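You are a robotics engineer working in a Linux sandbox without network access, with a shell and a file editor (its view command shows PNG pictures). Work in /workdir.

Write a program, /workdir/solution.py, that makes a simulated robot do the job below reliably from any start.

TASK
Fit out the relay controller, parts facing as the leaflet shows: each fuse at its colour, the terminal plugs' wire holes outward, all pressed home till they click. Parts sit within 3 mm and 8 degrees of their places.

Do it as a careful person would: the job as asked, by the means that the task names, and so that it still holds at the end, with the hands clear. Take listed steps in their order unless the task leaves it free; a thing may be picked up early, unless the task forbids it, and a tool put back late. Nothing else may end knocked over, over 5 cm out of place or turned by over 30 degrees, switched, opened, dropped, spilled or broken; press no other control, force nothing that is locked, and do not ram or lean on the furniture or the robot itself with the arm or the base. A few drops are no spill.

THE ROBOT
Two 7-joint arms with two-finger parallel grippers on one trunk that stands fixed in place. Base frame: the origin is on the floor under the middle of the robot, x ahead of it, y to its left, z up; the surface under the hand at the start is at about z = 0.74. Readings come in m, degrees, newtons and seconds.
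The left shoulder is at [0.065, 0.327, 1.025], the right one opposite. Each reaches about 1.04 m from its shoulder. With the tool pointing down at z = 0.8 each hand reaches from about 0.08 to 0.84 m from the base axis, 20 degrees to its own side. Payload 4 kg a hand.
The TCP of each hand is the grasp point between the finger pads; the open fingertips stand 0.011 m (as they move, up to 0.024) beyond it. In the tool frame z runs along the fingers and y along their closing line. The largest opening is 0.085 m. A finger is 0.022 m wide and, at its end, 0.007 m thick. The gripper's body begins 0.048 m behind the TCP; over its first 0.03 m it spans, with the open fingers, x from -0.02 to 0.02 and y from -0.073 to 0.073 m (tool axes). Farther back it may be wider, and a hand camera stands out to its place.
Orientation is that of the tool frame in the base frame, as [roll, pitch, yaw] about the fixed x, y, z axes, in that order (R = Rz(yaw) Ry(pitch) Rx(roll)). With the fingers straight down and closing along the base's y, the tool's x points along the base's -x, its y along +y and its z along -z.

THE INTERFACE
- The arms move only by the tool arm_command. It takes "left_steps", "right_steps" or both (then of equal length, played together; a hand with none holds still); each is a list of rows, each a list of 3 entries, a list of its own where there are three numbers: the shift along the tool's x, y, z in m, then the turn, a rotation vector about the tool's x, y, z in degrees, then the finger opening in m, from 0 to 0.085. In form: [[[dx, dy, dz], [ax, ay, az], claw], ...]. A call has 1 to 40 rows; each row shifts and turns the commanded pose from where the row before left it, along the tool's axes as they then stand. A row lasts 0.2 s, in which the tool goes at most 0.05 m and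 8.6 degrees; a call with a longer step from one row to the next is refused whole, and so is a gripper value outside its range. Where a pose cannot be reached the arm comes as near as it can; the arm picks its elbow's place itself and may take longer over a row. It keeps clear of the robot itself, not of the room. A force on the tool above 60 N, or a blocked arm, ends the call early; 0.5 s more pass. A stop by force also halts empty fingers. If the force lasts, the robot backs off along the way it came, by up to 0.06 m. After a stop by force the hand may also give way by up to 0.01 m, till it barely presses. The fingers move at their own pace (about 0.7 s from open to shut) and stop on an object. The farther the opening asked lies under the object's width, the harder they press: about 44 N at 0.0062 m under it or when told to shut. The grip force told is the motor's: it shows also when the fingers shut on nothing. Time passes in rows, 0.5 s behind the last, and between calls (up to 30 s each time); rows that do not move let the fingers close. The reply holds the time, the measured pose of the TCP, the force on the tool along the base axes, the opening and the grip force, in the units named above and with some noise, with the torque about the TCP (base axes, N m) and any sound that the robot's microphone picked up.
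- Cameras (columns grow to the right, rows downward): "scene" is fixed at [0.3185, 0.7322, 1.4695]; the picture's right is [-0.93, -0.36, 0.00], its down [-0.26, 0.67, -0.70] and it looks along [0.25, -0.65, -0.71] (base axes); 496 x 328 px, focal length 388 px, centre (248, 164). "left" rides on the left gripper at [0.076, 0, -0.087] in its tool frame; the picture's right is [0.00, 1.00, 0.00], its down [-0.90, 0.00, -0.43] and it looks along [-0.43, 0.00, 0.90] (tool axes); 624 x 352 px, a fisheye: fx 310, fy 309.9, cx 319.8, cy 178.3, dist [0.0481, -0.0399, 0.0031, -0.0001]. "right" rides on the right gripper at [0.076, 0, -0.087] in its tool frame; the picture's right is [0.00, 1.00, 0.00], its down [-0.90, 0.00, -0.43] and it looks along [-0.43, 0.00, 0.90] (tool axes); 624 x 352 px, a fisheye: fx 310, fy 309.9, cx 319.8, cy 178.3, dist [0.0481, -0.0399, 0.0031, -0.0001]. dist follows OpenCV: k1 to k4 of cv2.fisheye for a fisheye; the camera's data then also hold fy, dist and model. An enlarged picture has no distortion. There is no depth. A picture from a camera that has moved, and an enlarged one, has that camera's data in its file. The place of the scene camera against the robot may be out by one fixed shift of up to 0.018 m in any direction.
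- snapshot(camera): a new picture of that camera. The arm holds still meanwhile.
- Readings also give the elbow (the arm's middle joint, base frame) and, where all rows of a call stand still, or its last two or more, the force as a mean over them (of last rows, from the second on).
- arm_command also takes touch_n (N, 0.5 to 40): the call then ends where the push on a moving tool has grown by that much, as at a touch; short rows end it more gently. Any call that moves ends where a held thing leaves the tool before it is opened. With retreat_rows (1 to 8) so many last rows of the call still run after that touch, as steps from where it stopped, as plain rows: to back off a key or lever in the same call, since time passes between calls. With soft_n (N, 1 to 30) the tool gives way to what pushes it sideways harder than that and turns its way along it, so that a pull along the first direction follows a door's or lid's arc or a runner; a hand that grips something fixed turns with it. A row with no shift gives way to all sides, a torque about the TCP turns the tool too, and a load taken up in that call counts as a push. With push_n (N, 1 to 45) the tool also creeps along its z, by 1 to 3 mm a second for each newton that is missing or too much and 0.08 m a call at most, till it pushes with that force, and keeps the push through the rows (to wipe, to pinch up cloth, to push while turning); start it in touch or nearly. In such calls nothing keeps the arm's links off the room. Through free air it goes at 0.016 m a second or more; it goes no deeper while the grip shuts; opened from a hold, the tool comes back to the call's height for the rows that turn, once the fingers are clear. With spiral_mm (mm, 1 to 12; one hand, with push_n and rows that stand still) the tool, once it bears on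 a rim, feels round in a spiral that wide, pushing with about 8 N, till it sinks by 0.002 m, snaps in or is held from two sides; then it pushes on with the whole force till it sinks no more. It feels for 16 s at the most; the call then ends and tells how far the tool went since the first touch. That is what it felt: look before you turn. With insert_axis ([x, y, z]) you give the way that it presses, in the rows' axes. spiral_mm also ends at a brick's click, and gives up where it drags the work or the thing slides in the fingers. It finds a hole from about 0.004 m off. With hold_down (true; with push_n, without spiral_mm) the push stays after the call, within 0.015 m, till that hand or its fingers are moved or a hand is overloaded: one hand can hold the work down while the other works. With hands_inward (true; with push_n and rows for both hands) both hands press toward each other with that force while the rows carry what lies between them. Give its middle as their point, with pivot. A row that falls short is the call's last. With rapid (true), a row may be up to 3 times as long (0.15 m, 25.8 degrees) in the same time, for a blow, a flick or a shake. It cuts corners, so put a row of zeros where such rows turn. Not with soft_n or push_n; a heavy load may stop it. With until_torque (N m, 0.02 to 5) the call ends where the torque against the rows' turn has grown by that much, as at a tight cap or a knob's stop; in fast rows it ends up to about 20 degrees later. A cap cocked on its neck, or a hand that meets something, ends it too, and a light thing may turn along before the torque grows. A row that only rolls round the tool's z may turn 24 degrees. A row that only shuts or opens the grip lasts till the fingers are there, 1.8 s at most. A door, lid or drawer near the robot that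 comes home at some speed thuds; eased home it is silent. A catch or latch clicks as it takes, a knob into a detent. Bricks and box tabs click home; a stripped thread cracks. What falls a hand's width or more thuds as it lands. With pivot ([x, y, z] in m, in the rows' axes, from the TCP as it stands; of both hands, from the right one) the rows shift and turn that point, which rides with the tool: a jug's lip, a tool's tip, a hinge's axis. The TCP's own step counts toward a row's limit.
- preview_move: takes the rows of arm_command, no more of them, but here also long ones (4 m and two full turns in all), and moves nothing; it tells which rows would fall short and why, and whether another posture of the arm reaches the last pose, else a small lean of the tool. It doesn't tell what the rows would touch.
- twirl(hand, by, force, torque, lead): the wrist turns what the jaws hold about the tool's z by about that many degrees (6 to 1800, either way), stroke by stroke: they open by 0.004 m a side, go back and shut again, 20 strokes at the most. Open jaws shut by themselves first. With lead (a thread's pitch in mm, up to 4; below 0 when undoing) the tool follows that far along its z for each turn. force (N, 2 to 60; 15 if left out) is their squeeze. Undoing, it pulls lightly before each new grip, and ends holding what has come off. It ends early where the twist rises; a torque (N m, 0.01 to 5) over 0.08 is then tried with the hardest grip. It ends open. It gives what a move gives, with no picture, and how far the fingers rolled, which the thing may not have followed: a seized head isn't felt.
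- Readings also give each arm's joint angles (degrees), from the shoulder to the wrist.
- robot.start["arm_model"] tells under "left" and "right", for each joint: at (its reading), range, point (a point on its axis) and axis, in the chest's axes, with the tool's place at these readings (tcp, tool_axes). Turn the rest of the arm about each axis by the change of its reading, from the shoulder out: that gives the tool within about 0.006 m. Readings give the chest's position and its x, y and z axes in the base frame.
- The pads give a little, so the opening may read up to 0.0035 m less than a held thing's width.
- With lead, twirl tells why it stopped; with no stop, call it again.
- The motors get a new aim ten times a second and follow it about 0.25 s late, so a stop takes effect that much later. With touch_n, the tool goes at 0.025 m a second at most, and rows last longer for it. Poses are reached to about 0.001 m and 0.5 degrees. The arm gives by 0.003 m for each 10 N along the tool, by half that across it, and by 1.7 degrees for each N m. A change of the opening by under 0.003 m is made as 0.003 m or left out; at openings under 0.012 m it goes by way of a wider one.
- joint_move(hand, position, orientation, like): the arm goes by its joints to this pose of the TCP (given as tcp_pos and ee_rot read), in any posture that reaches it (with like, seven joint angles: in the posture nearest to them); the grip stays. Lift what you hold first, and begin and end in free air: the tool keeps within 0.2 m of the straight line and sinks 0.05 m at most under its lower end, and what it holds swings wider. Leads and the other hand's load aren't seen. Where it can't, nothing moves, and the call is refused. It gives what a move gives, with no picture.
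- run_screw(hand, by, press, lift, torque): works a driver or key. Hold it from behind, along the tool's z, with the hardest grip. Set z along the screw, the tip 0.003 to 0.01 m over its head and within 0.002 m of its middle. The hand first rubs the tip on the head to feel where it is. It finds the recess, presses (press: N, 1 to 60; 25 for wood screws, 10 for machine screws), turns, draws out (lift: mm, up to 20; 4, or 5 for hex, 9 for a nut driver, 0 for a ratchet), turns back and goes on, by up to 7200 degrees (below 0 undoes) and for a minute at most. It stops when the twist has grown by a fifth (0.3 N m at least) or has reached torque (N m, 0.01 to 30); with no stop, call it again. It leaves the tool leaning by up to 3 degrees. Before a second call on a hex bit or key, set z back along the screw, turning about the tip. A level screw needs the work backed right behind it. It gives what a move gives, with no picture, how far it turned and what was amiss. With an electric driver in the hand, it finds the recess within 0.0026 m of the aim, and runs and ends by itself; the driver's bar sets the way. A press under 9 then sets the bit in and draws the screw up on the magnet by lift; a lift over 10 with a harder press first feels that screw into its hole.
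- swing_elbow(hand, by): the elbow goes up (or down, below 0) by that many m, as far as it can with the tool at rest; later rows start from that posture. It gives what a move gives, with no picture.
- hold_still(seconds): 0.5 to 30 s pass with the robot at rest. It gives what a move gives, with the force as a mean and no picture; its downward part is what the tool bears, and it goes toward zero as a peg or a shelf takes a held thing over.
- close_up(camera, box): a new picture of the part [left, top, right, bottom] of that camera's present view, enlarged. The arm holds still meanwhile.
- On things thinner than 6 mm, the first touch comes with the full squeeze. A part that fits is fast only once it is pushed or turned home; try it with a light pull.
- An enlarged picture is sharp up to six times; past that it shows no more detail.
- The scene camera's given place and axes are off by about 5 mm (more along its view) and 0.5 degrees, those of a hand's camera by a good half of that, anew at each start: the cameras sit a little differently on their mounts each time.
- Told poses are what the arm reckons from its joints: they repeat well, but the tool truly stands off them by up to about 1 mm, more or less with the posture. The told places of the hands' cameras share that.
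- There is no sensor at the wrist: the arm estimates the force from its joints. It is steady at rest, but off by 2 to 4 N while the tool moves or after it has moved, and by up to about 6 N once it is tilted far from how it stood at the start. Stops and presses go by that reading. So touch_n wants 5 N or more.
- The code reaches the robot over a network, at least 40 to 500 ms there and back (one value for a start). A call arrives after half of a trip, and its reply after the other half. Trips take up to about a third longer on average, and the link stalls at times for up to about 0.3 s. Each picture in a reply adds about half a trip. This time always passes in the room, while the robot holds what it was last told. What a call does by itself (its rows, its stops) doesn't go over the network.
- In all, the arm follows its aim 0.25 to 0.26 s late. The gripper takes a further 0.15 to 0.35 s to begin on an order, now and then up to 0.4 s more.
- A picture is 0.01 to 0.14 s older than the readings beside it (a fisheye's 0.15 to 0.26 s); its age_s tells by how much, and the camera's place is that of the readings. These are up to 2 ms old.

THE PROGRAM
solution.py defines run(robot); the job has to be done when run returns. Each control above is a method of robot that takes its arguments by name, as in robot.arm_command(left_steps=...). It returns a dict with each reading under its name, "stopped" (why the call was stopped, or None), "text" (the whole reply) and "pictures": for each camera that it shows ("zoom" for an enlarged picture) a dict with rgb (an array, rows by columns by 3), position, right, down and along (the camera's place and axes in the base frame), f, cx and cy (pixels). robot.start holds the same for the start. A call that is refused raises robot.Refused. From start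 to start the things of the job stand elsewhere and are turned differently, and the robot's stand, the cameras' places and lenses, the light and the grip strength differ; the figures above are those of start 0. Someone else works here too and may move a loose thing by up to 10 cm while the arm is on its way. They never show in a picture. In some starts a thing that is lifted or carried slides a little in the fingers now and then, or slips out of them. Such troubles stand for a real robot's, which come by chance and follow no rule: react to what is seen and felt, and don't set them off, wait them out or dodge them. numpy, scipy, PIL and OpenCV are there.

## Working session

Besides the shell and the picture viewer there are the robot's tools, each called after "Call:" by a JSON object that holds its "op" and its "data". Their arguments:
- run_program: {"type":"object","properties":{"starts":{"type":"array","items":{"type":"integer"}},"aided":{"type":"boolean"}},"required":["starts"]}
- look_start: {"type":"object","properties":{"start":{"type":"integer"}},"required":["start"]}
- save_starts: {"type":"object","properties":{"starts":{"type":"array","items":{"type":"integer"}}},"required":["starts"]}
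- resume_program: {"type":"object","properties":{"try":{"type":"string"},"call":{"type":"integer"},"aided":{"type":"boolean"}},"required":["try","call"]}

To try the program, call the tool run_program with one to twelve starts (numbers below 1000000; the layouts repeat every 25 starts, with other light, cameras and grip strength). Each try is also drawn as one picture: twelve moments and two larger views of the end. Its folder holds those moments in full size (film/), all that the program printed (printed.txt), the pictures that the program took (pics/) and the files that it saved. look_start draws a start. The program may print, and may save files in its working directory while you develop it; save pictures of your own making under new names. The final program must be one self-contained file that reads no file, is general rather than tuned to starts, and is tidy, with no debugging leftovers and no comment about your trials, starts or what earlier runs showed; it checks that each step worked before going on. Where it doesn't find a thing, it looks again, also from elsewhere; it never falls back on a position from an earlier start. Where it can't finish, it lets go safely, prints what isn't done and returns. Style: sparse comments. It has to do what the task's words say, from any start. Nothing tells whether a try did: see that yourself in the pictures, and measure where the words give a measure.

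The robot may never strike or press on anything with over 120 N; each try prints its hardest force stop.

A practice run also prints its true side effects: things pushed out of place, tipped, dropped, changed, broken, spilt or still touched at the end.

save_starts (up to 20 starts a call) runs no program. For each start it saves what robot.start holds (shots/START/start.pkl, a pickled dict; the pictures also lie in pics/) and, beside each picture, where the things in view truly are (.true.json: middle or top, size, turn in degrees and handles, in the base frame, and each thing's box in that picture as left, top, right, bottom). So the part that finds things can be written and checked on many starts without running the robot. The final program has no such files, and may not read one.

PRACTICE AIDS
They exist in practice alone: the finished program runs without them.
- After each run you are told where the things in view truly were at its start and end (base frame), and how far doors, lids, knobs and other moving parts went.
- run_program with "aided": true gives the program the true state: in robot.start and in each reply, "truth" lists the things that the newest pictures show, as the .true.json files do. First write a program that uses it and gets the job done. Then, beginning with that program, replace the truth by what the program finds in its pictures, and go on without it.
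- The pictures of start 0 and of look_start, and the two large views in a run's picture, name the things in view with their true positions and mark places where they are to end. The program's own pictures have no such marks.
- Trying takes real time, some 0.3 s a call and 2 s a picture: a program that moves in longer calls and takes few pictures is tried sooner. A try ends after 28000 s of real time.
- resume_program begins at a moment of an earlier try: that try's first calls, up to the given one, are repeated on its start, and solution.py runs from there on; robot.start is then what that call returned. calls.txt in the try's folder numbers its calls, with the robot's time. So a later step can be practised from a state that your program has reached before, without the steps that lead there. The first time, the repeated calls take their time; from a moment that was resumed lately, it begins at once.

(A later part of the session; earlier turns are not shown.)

```bash
cd /workdir && cat fit_board2.py fit_board.py cat.py body.py && ls runs/00*/ | head -150 && cat shots/0/pics/*scene.true.json | head -60
```

```text
exec(open('fit_board.py').read().split("if __name__")[0])
d,poses,corr=pickle.load(open('board_fit.pkl','rb'))
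d=dict(dims,**{k:v for k,v in d.items() if k[0] in 'rfl' and k[1]!='m' or k in('dx','py','pw','ph','pz')})
d.update(w=240,x0=-94,plw=275,piw=20.5,pih=9,dmx=86.5,cmx=86.5,rmx=66,ex=107,dmy=46,cmy=0)
T=poses[0]@pose(None,(2.3*MM,0,0))
pics=[load(f) for f in sorted(glob.glob('runs/006_start0/z_*board?.pkl'))]
sh=build(d)
v=View(pics[6]); s=slide(sh,T,v,0.012); print(s*1000)
corr['right']=pose(None,-v.T[:3,:3].T@s)
left=[k for k in d if k[1:2]=='m' or k[0] in 'es' or k in('w','plw','plx','x0')]
d,poses,corr,views,sh=fit(build,d,[T],pics,[0]*len(pics),corr,reaches=(4,3,3,2,2,1.5,1,1),prior=lambda P,d:P[0][:2,2]/1e-4,fixed=list(d),verbose=False)
print(corr)
ims=[]
from t_orth import orth
for i,z in((9,0),(6,0),(9,0.009),(6,0.009)):
    v=views[i]
    X,Y=np.meshgrid(np.arange(50,150,0.125),np.arange(85,-85,-0.125))
    im=sample(v.rgb,v.project(apply(poses[0],np.stack([X*MM,Y*MM,X*0+z],-1)))).copy()
    for k in range(50,150,10): cv2.line(im,((k-50)*8,0),((k-50)*8,1360),(255,255,0),1); cv2.putText(im,str(k),((k-50)*8,12),0,0.5,(255,255,0),1)
    for k in range(-80,90,10): cv2.line(im,(0,(85-k)*8),(800,(85-k)*8),(255,255,0),1); cv2.putText(im,str(k),(0,(85-k)*8),0,0.5,(255,255,0),1)
    ims.append(im)
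sheet(ims,'v/a.png',4,0.6)
pickle.dump((d,poses,corr),open('board_fit2.pkl','wb'))
exec(open('fitm.py').read())
def flat(x,y,z,w,h): return ((x,y,z),(w/2,0,0),(0,h/2,0))
def build(d):
    g=lambda *k:[d[i] for i in k]
    B=[block('plate',g('plw','plh'),(d['plz']-3,d['plz']),g('plx','ply')),block('pcb',g('w','h'),(-1.6,0))]
    M=[]
    for i in range(4):
        x=d['x0']+i*d['dx']
        B+=[block('k',g('rw','rh'),(0,d['rz']),(x,d['ry']),0.3),block('k',g('fw','fh'),(0,d['fz']),(x,d['fy']),0.3),block('g',g('pw','ph'),(0,d['pz']),(x,d['py']),0.3)]
        M+=[flat(x,d['ly'],0,*g('lw','lh')),flat(x,d['py'],d['pz'],*g('piw','pih'))]
        M+=[flat(x+s*d['fsx'],d['fy'],d['fz'],*g('fsw','fsh')) for s in(1,-1)]
        M+=[flat(x+s*d['rsx'],d['ry']+t*d['rsy'],d['rz'],*g('rsw','rsh')) for s in(1,-1) for t in (1,-1)]
    for k in 'dcr':
        B.append(block('k',g(k+'mw',k+'mh'),(0,d[k+'mz']),g(k+'mx',k+'my'),0.3)); M.append(flat(*g(k+'mx',k+'my',k+'mz',k+'miw',k+'mih')))
    B+=[block('m',g('ew','eh'),(0,d['ez']),g('ex','ey'),0.2),block('m',d['sd'],(d['ez'],d['sz']),g('ex','ey'),0.3)]
    return Shape(B,M,2.0)
dims=dict(plw=285,plh=160,plz=-10,plx=0,ply=0,w=240,h=146,x0=-95,dx=41,rw=25,rh=31,rz=11,ry=38,fw=24,fh=10,fz=8,fy=-8,pw=25,ph=13,pz=9,py=-53,ly=-22.5,lw=22,lh=7,piw=20,pih=8.5,fsx=4.7,fsw=7,fsh=2.6,rsx=5.2,rsy=7,rsw=7.2,rsh=2.6,
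 dmw=25,dmh=13,dmz=8,dmx=83,dmy=46,dmiw=20,dmih=8.5,cmw=25,cmh=13,cmz=8,cmx=83,cmy=0,cmiw=20,cmih=8.5,rmw=25,rmh=13,rmz=8,rmx=65,rmy=-48,rmiw=20,rmih=8.5,ew=12,eh=12,ez=6,ex=105,ey=-48,sd=6,sz=20)
if __name__=='__main__':
  pics=[load(f) for f in sorted(glob.glob('runs/006_start0/z_*board?.pkl'))]
  T=pose(rot(EZ,-90.2),(0.5585,-0.016,0.7535))
  dims,poses,corr,views,sh=fit(build,dims,[T],pics,[0]*len(pics),{h:np.eye(4) for h in HANDS},reaches=(4,3,3,2,2,1.5,1,1,.7,.7,.5,.5),prior=lambda P,d:P[0][:2,2]/1e-4)
  pickle.dump((dims,poses,corr),open('board_fit.pkl','wb'))
  sheet([draw(views[i],sh,poses[0]) for i in (0,3,4,6,9,10)],'v/a.png')
import sys,cv2,numpy as np
# usage: cat.py out cols [rot] files
out=sys.argv[1]; cols=int(sys.argv[2]); fs=sys.argv[3:]
rot=False; sc=1
if fs[0]=='rot': rot=True; fs=fs[1:]
if fs[0].startswith('s='): sc=float(fs[0][2:]); fs=fs[1:]
I=[cv2.imread(f) for f in fs]
if rot: I=[i[::-1,::-1] for i in I]
if sc!=1: I=[cv2.resize(i,None,fx=sc,fy=sc,interpolation=cv2.INTER_AREA if sc<1 else cv2.INTER_CUBIC) for i in I]
h=max(i.shape[0] for i in I); w=max(i.shape[1] for i in I)
rows=(len(I)+cols-1)//cols
M=np.zeros((h*rows,w*cols,3),np.uint8)
for k,i in enumerate(I):
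    y,x=k//cols*h,k%cols*w
    M[y:y+i.shape[0],x:x+i.shape[1]]=i
    cv2.putText(M,fs[k].split('/')[-1][:-4],(x+3,y+14),0,0.45,(0,255,255),1)
cv2.imwrite(out,M)
def run(robot):
    h=H(robot)
    h.go('left',pose(downward(),[0.4,0.35,1.0]))
    h.go('right',pose(downward(),[0.4,-0.4,1.0]))
    B=[0.56,-0.01,0.755]
    for y,l in [(0,0),(60,10),(-60,10),(180,0),(0,30),(-120,0)]:
        h.look('left',[0.56,0.04,0.755],y,l,0.14,'boardL',half=130)
    for P in [[0.5,0.28,0.755],[0.575,0.28,0.755],[0.66,0.28,0.755]]:
        h.look('left',P,0,0,0.13,'rack',half=130)
        h.look('left',P,0,35,0.13,'rack',half=130)
        h.look('left',P,-70,20,0.13,'rack',half=130)
    h.go('left',pose(downward(),[0.4,0.35,1.0]))
    for y,l in [(0,0),(60,10),(-60,10),(180,0),(0,30),(120,0)]:
        h.look('right',[0.56,-0.07,0.755],y,l,0.14,'boardR',half=130)
    for P in [[0.59,-0.27,0.755]]:
        h.look('right',P,0,0,0.13,'rack',half=140)
        h.look('right',P,0,35,0.13,'rack',half=140)
        h.look('right',P,70,20,0.13,'rack',half=140)
    h.go('right',pose(downward(0,30),[0.68,-0.22,0.97]))
    h.zoom('right',[0.78,-0.21,0.80],35,'leaf')
    h.zoom('right',[0.85,-0.22,0.90],35,'leaf')
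    # fingers
    h.go('right',pose(downward(90,0),[0.42,-0.2,0.95]))
    h.go('left',pose(downward(),[0.42,0.08,0.95]))
    for g in (0.085,0.04,0.02,0.0):
        h.grip('left',g,6)
        h.zoom('left',apply(h.T('left'),[0,0,0.01]),150,'own')
    h.go('right',pose(downward(90,62),[0.42,-0.04,0.89]))
    h.zoom('right',[0.42,0.08,0.96],70,'fing')
    h.snap('right','fing')
    h.go('left',pose(downward(-90),[0.42,0.08,0.95]))
    for g in (0.0,0.02,0.04,0.085):
        h.grip('left',g,6)
        h.zoom('right',[0.42,0.08,0.97],110,'fing')
    h.snap('right','fing')
    h.go('right',pose(downward(0,0),[0.42,-0.3,0.95]))
    for g in (0.0,0.02,0.04,0.085):
      for l in ((0,30,-30) if g==0.02 else (0,)):
        h.grip('left',g,5)
        h.go('left',pose(downward(0,l),[0.43,0.4,0.82]))
        h.move('left',pose(downward(0,l),[0.43,0.4,0.775]),hold=2)
        h.move('left',pose(downward(0,l),[0.43,0.4,0.745]),touch_n=6,step=0.001,verbose=g==0)
        h.grip('left',g,3)
        h.move('left',pose(downward(0,l),[0.43,0.4,0.82]))
runs/003_start0/:
calls.txt
film
film.png
pics
printed.txt
solution.py

runs/004_start0/:
calls.txt
film
film.png
pics
printed.txt
solution.py
z_000_leaf.pkl
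z_000_leaf.png
z_001_leaf.pkl
z_001_leaf.png
z_002_leaf.pkl
z_002_leaf.png
z_003_leaf.pkl
z_003_leaf.png
z_004_leaf.pkl
z_004_leaf.png
z_005_leaf.pkl
z_005_leaf.png
z_006_leaf.pkl
z_006_leaf.png
z_007_leaf.pkl
z_007_leaf.png
z_008_plug.pkl
z_008_plug.png
z_009_plug.pkl
z_009_plug.png
z_010_plug.pkl
z_010_plug.png
z_011_plug.pkl
z_011_plug.png
z_012_plug.pkl
z_012_plug.png
z_013_radio.pkl
z_013_radio.png
z_014_radio.pkl
z_014_radio.png
z_015_radio.pkl
z_015_radio.png
z_016_radio.pkl
z_016_radio.png
z_017_radio.pkl
z_017_radio.png
z_018_control.pkl
z_018_control.png
z_019_control.pkl
z_019_control.png
z_020_control.pkl
z_020_control.png
z_021_control.pkl
z_021_control.png
z_022_control.pkl
z_022_control.png
z_023_knob.pkl
z_023_knob.png
z_024_knob.pkl
z_024_knob.png
z_025_knob.pkl
z_025_knob.png
z_026_knob.pkl
z_026_knob.png
z_027_knob.pkl
z_027_knob.png
z_028_display.pkl
z_028_display.png
z_029_display.pkl
z_029_display.png
z_030_display.pkl
z_030_display.png
z_031_display.pkl
z_031_display.png
z_032_display.pkl
z_032_display.png

runs/005_start0/:
calls.txt
film
film.png
pics
printed.txt
solution.py
z_000_leaf.pkl
z_000_leaf.png
z_001_leaf.pkl
z_001_leaf.png
z_002_leaf.pkl
z_002_leaf.png
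z_003_leaf.pkl
z_003_leaf.png
z_004_fuse.pkl
z_004_fuse.png
z_005_fuse.pkl
z_005_fuse.png
z_006_fuse.pkl
z_006_fuse.png
z_007_fuse.pkl
z_007_fuse.png
z_008_fuse.pkl
z_008_fuse.png
z_009_fuse.pkl
z_009_fuse.png
z_010_fuseup.pkl
z_010_fuseup.png
z_011_fuseup.pkl
z_011_fuseup.png
z_012_fuseup.pkl
z_012_fuseup.png
z_013_fuseup.pkl
z_013_fuseup.png
z_014_fuseup.pkl
z_014_fuseup.png
z_015_fuseup.pkl
z_015_fuseup.png
z_016_relayup.pkl
z_016_relayup.png
z_017_relayup.pkl
z_017_relayup.png
z_018_relayup.pkl
z_018_relayup.png
z_019_relayup.pkl
z_019_relayup.png
z_020_relayup.pkl
z_020_relayup.png
z_021_relayup.pkl
z_021_relayup.png
z_022_relay.pkl
z_022_relay.png
z_023_relay.pkl
z_023_relay.png
z_024_relay.pkl
z_024_relay.png
z_025_relay.pkl
z_025_relay.png
z_026_relay.pkl
z_026_relay.png
z_027_relay.pkl
z_027_relay.png
z_028_plug.pkl
z_028_plug.png
z_029_plug.pkl
z_029_plug.png
z_030_plug.pkl
{"time_s": 0.0, "things": [{"name": "red fuse", "centre": [0.553, 0.198, 0.742], "size": [0.019, 0.006, 0.019], "yaw": -171.0, "tilt": 87, "foot_top_z": [0.739, 0.746], "box": [229, 196, 238, 204]}, {"name": "blue fuse", "centre": [0.56, 0.437, 0.742], "size": [0.019, 0.006, 0.019], "yaw": -57.0, "tilt": 87, "foot_top_z": [0.739, 0.746], "box": [180, 281, 191, 292]}, {"name": "yellow fuse", "centre": [0.531, 0.119, 0.745], "size": [0.019, 0.006, 0.019], "yaw": -63.0, "tilt": 87, "foot_top_z": [0.742, 0.749]}, {"name": "green fuse", "centre": [0.58, 0.279, 0.754], "size": [0.019, 0.006, 0.019], "yaw": -90.0, "tilt": 0, "foot_top_z": [0.744, 0.763], "box": [206, 214, 212, 224]}, {"name": "green terminal plug", "centre": [0.406, 0.311, 0.746], "size": [0.021, 0.013, 0.022], "yaw": 138.0, "tilt": 90, "foot_top_z": [0.74, 0.753], "box": [272, 251, 286, 265]}, {"name": "green terminal plug", "centre":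 [0.37, 0.181, 0.746], "size": [0.021, 0.013, 0.022], "yaw": 78.0, "tilt": 90, "foot_top_z": [0.74, 0.753], "box": [305, 209, 317, 221]}, {"name": "green terminal plug", "centre": [0.423, 0.149, 0.746], "size": [0.021, 0.013, 0.022], "yaw": -127.0, "tilt": 90, "foot_top_z": [0.74, 0.753], "box": [287, 193, 299, 205]}, {"name": "green terminal plug", "centre": [0.451, 0.06, 0.746], "size": [0.021, 0.013, 0.022], "yaw": 172.0, "tilt": 90, "foot_top_z": [0.74, 0.753], "box": [286, 165, 297, 176]}, {"name": "blue display module", "centre": [0.691, 0.074, 0.749], "size": [0.048, 0.03, 0.019], "yaw": 132.0, "tilt": 0, "foot_top_z": [0.74, 0.759], "box": [195, 142, 211, 157]}, {"name": "purple control module", "centre": [0.654, -0.198, 0.749], "size": [0.05, 0.028, 0.019], "yaw": 71.0, "tilt": 0, "foot_top_z": [0.74, 0.759]}, {"name": "red radio module", "centre": [0.356, -0.022, 0.754], "size": [0.03, 0.028, 0.029], "yaw": 125.0, "tilt": 0, "foot_top_z": [0.74, 0.769], "box": [329, 151, 343, 162]}, {"name": "white knob", "centre": [0.705, -0.342, 0.748], "size": [0.019, 0.019, 0.016], "yaw": 163.0, "tilt": 0, "foot_top_z": [0.74, 0.756]}, {"name": "orange relay", "centre": [0.738, 0.317, 0.75], "size": [0.021, 0.027, 0.04], "yaw": 171.0, "tilt": 90, "foot_top_z": [0.74, 0.761], "box": [129, 205, 150, 224]}, {"name": "orange relay", "centre": [0.734, 0.241, 0.75], "size": [0.021, 0.027, 0.04], "yaw": -145.0, "tilt": 90, "foot_top_z": [0.74, 0.761], "box": [148, 182, 167, 198]}, {"name": "orange relay", "centre": [0.665, 0.231, 0.765], "size": [0.021, 0.027, 0.04], "yaw": -90.0, "tilt": 0, "foot_top_z": [0.745, 0.785], "box": [176, 181, 192, 199]}, {"name": "orange relay", "centre": [0.629, 0.164, 0.75], "size": [0.021, 0.027, 0.04], "yaw": -88.0, "tilt": 90, "foot_top_z": [0.74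, 0.761], "box": [204, 170, 218, 187]}]}
```

View /workdir/start0/pics/000_scene.png

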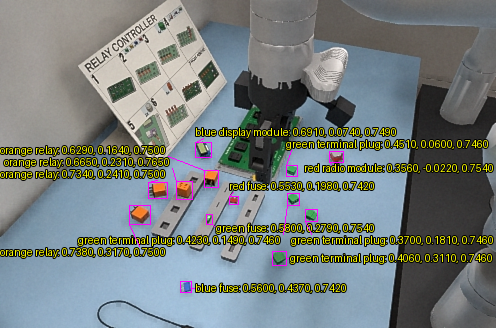

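```bash
cd /workdir && python3 cat.py v/a.png 4 s=0.6 runs/005_start0/z_00[4-9]_*.png runs/005_start0/z_01[0-5]_*.png && python3 cat.py v/b.png 4 s=0.6 runs/005_start0/z_01[6-9]_*.png runs/005_start0/z_02[0-7]_*.png && python3 cat.py v/c.png 5 s=0.55 runs/004_start0/z_00[89]_*.png runs/004_start0/z_01*.png runs/004_start0/z_02*.png runs/004_start0/z_03*.png
```

```text
(no output)
```

View /workdir/v/a.png

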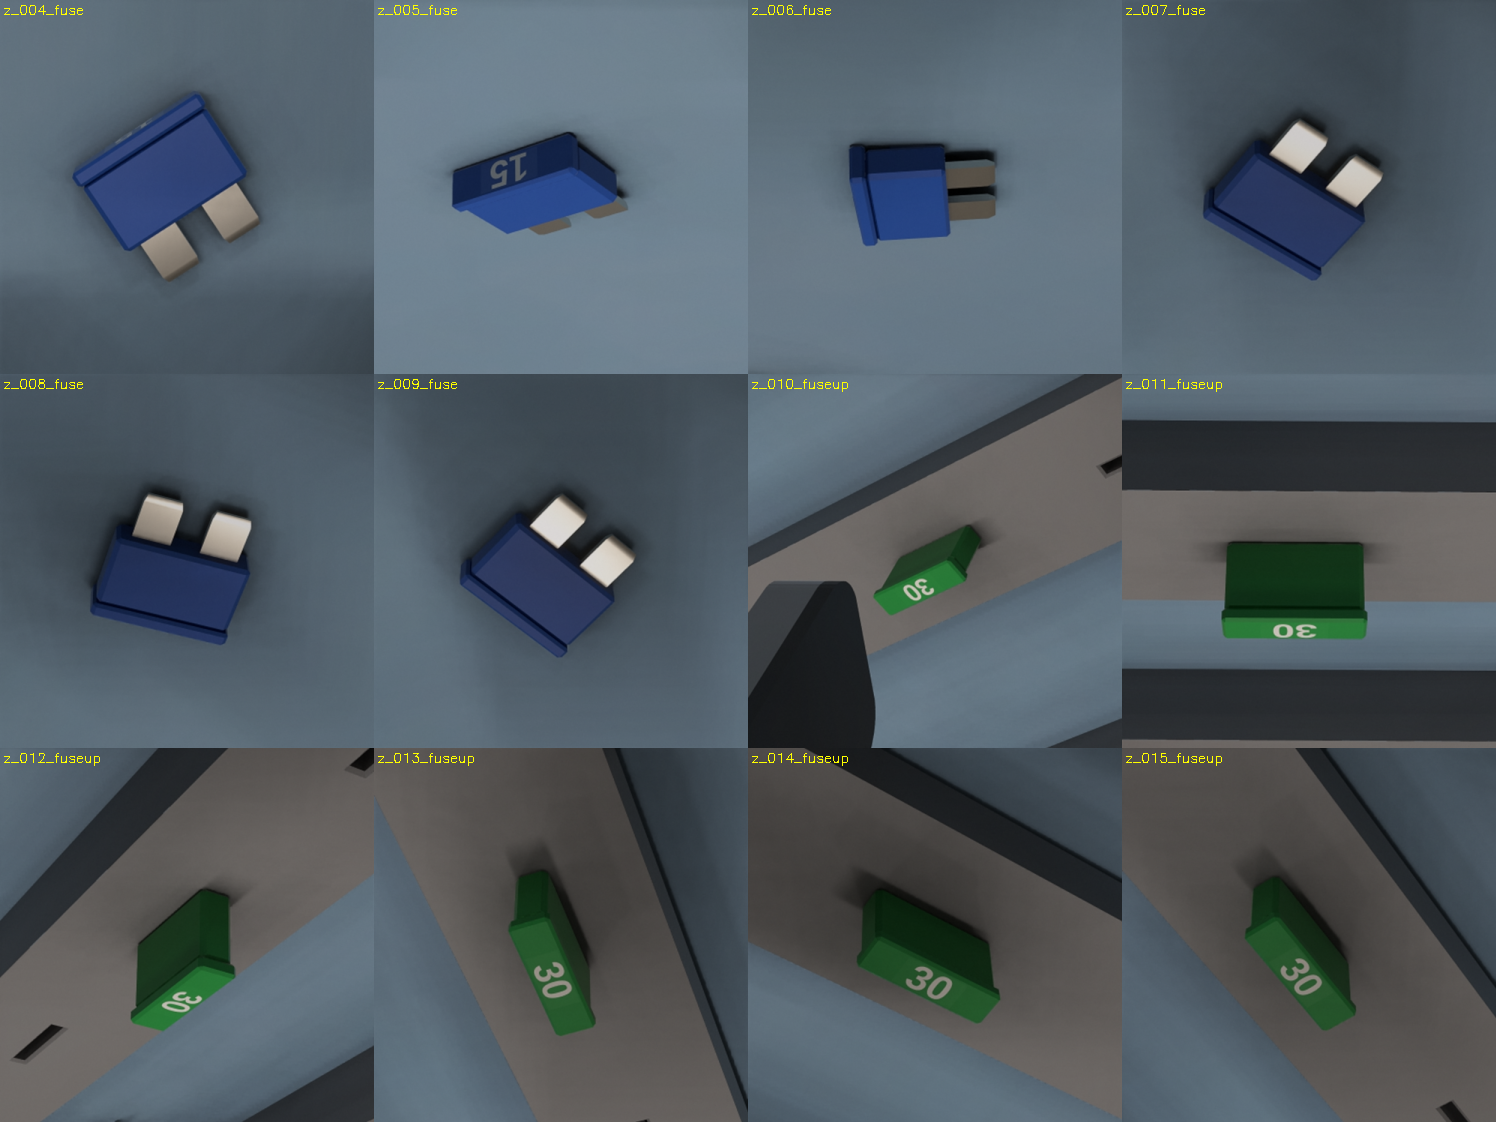

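View /workdir/v/b.png

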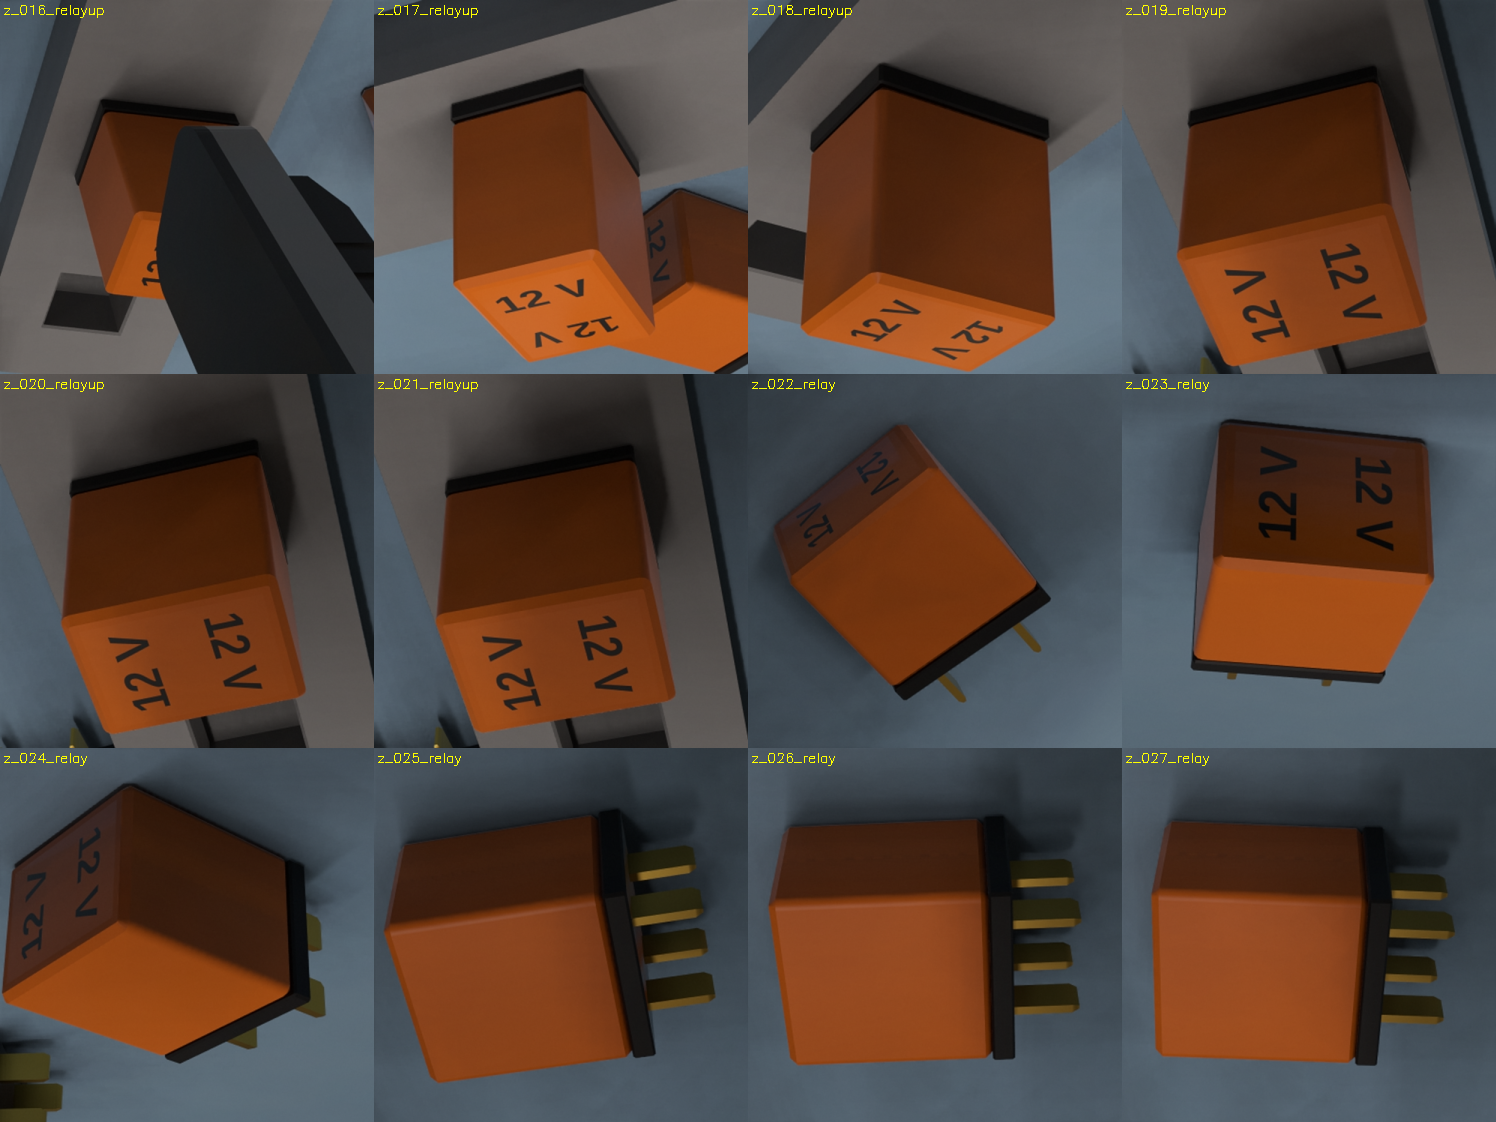

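View /workdir/v/c.png

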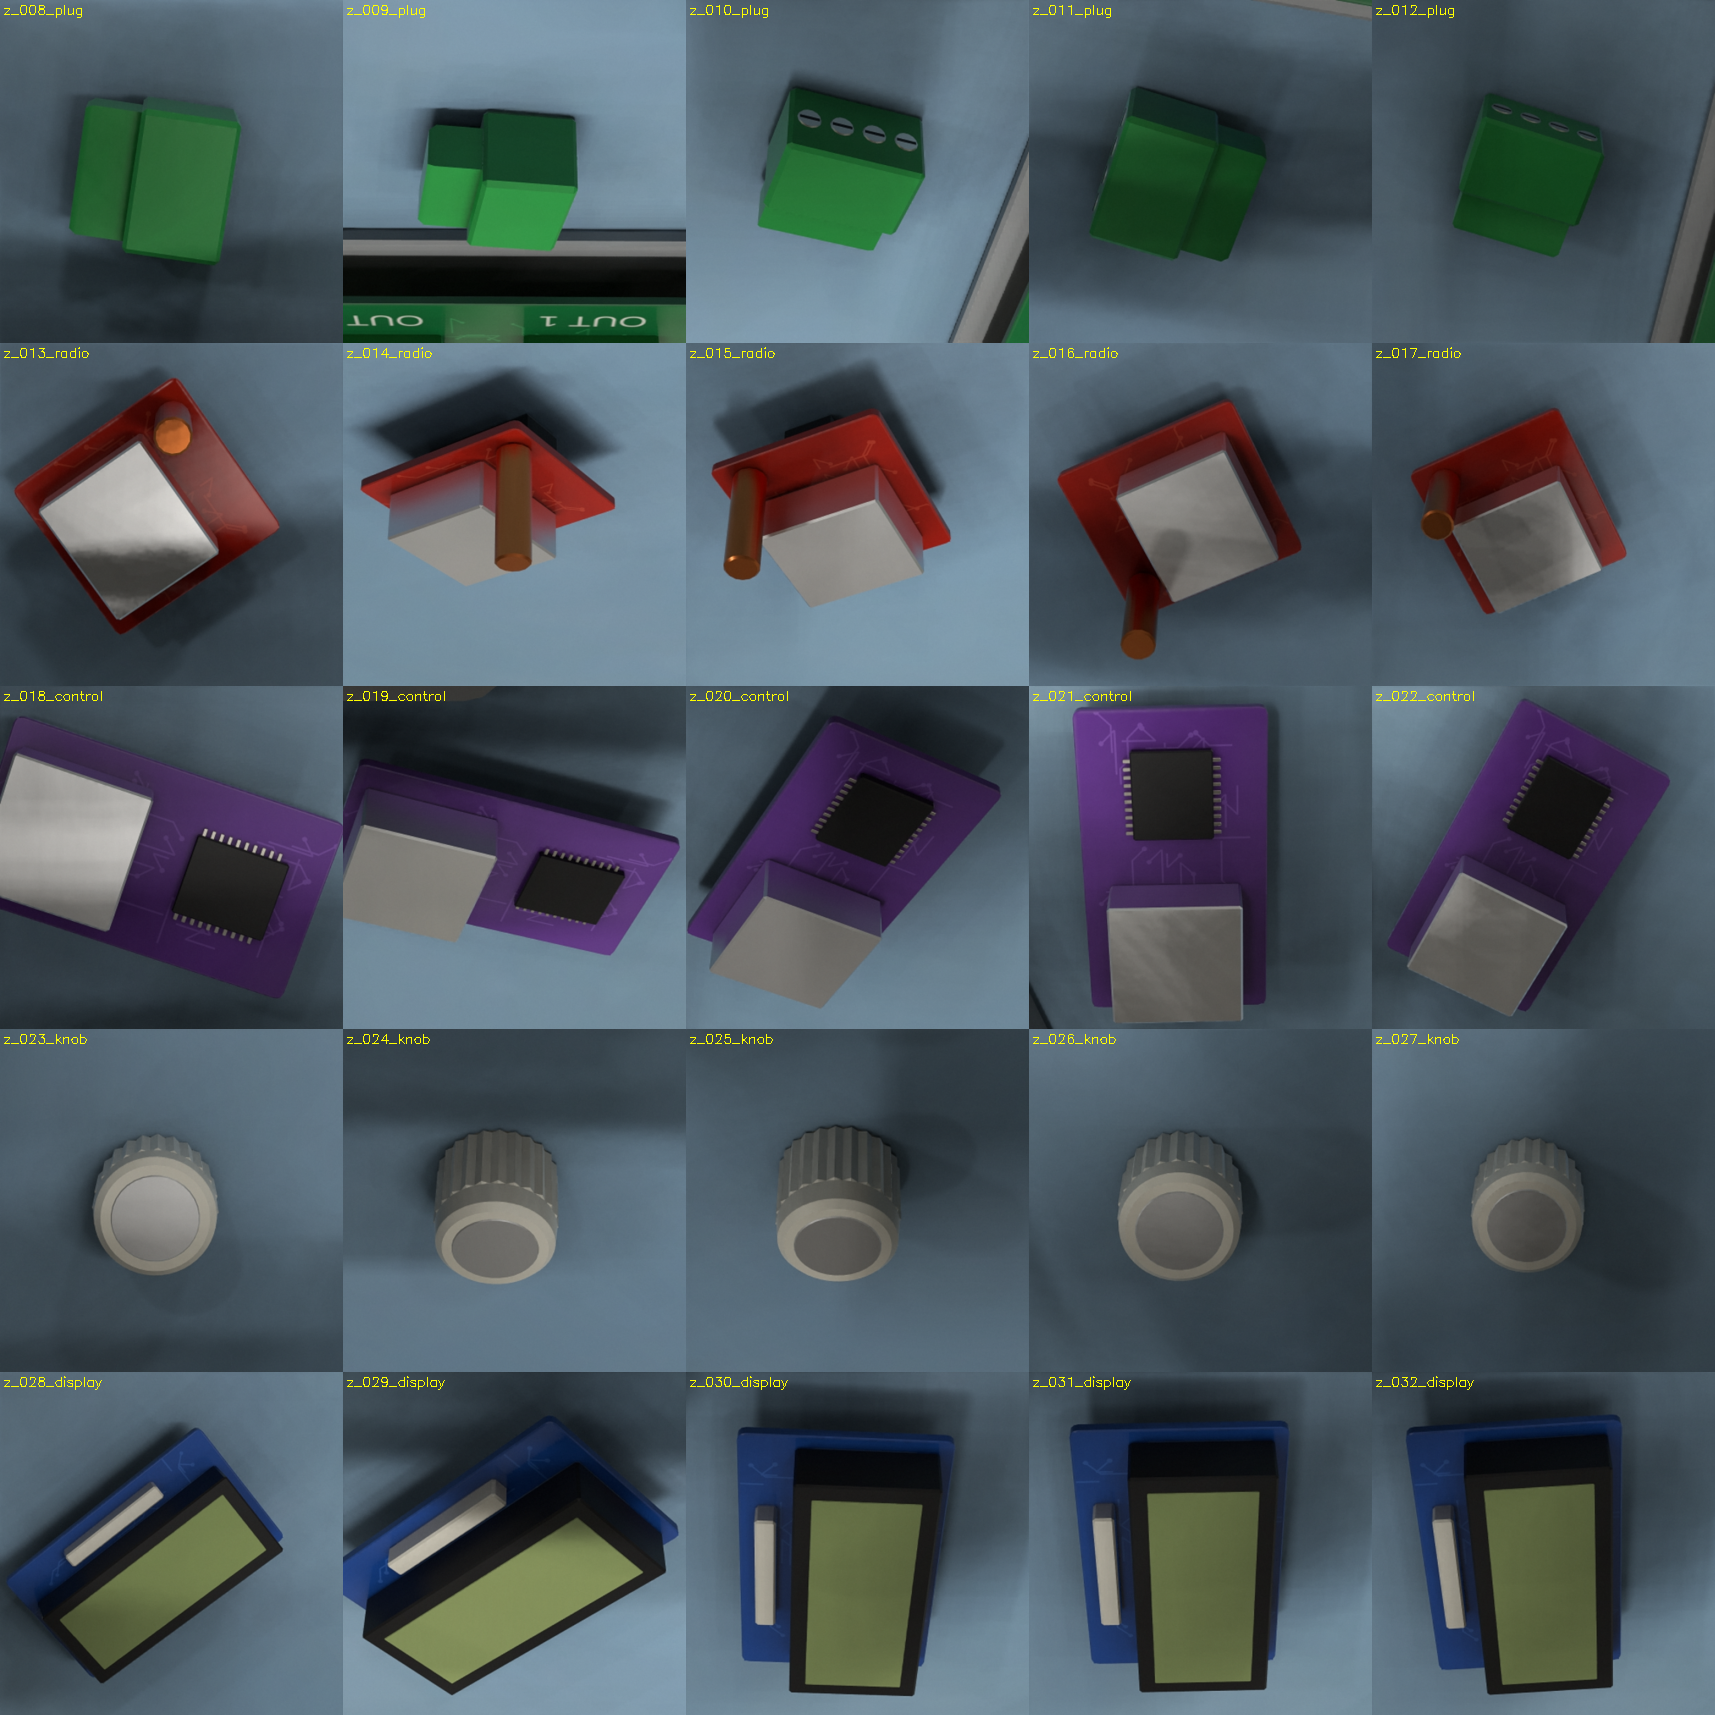

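```bash
cd /workdir && ls runs/006_start0/*.png | xargs -n1 basename | tr '\n' ' ' && python3 cat.py v/a.png 4 s=0.7 runs/006_start0/z_00[046789]_*.png runs/006_start0/z_01[0-4]_*.png runs/006_start0/z_020_*.png && python3 cat.py v/b.png 4 s=0.7 runs/006_start0/z_02[5-9]_*.png runs/006_start0/z_03[0-5]_*.png
```

```text
film.png z_000_boardL.png z_001_boardL.png z_002_boardL.png z_003_boardL.png z_004_boardL.png z_005_boardL.png z_006_rack.png z_007_rack.png z_008_rack.png z_009_rack.png z_010_rack.png z_011_rack.png z_012_rack.png z_013_rack.png z_014_boardR.png z_015_boardR.png z_016_boardR.png z_017_boardR.png z_018_boardR.png z_019_boardR.png z_020_rack.png z_021_rack.png z_022_rack.png z_023_leaf.png z_024_leaf.png z_025_own.png z_026_own.png z_027_own.png z_028_own.png z_029_fing.png z_030_fing.png z_031_fing.png z_032_fing.png z_033_fing.png z_034_fing.png z_035_fing.png 
```

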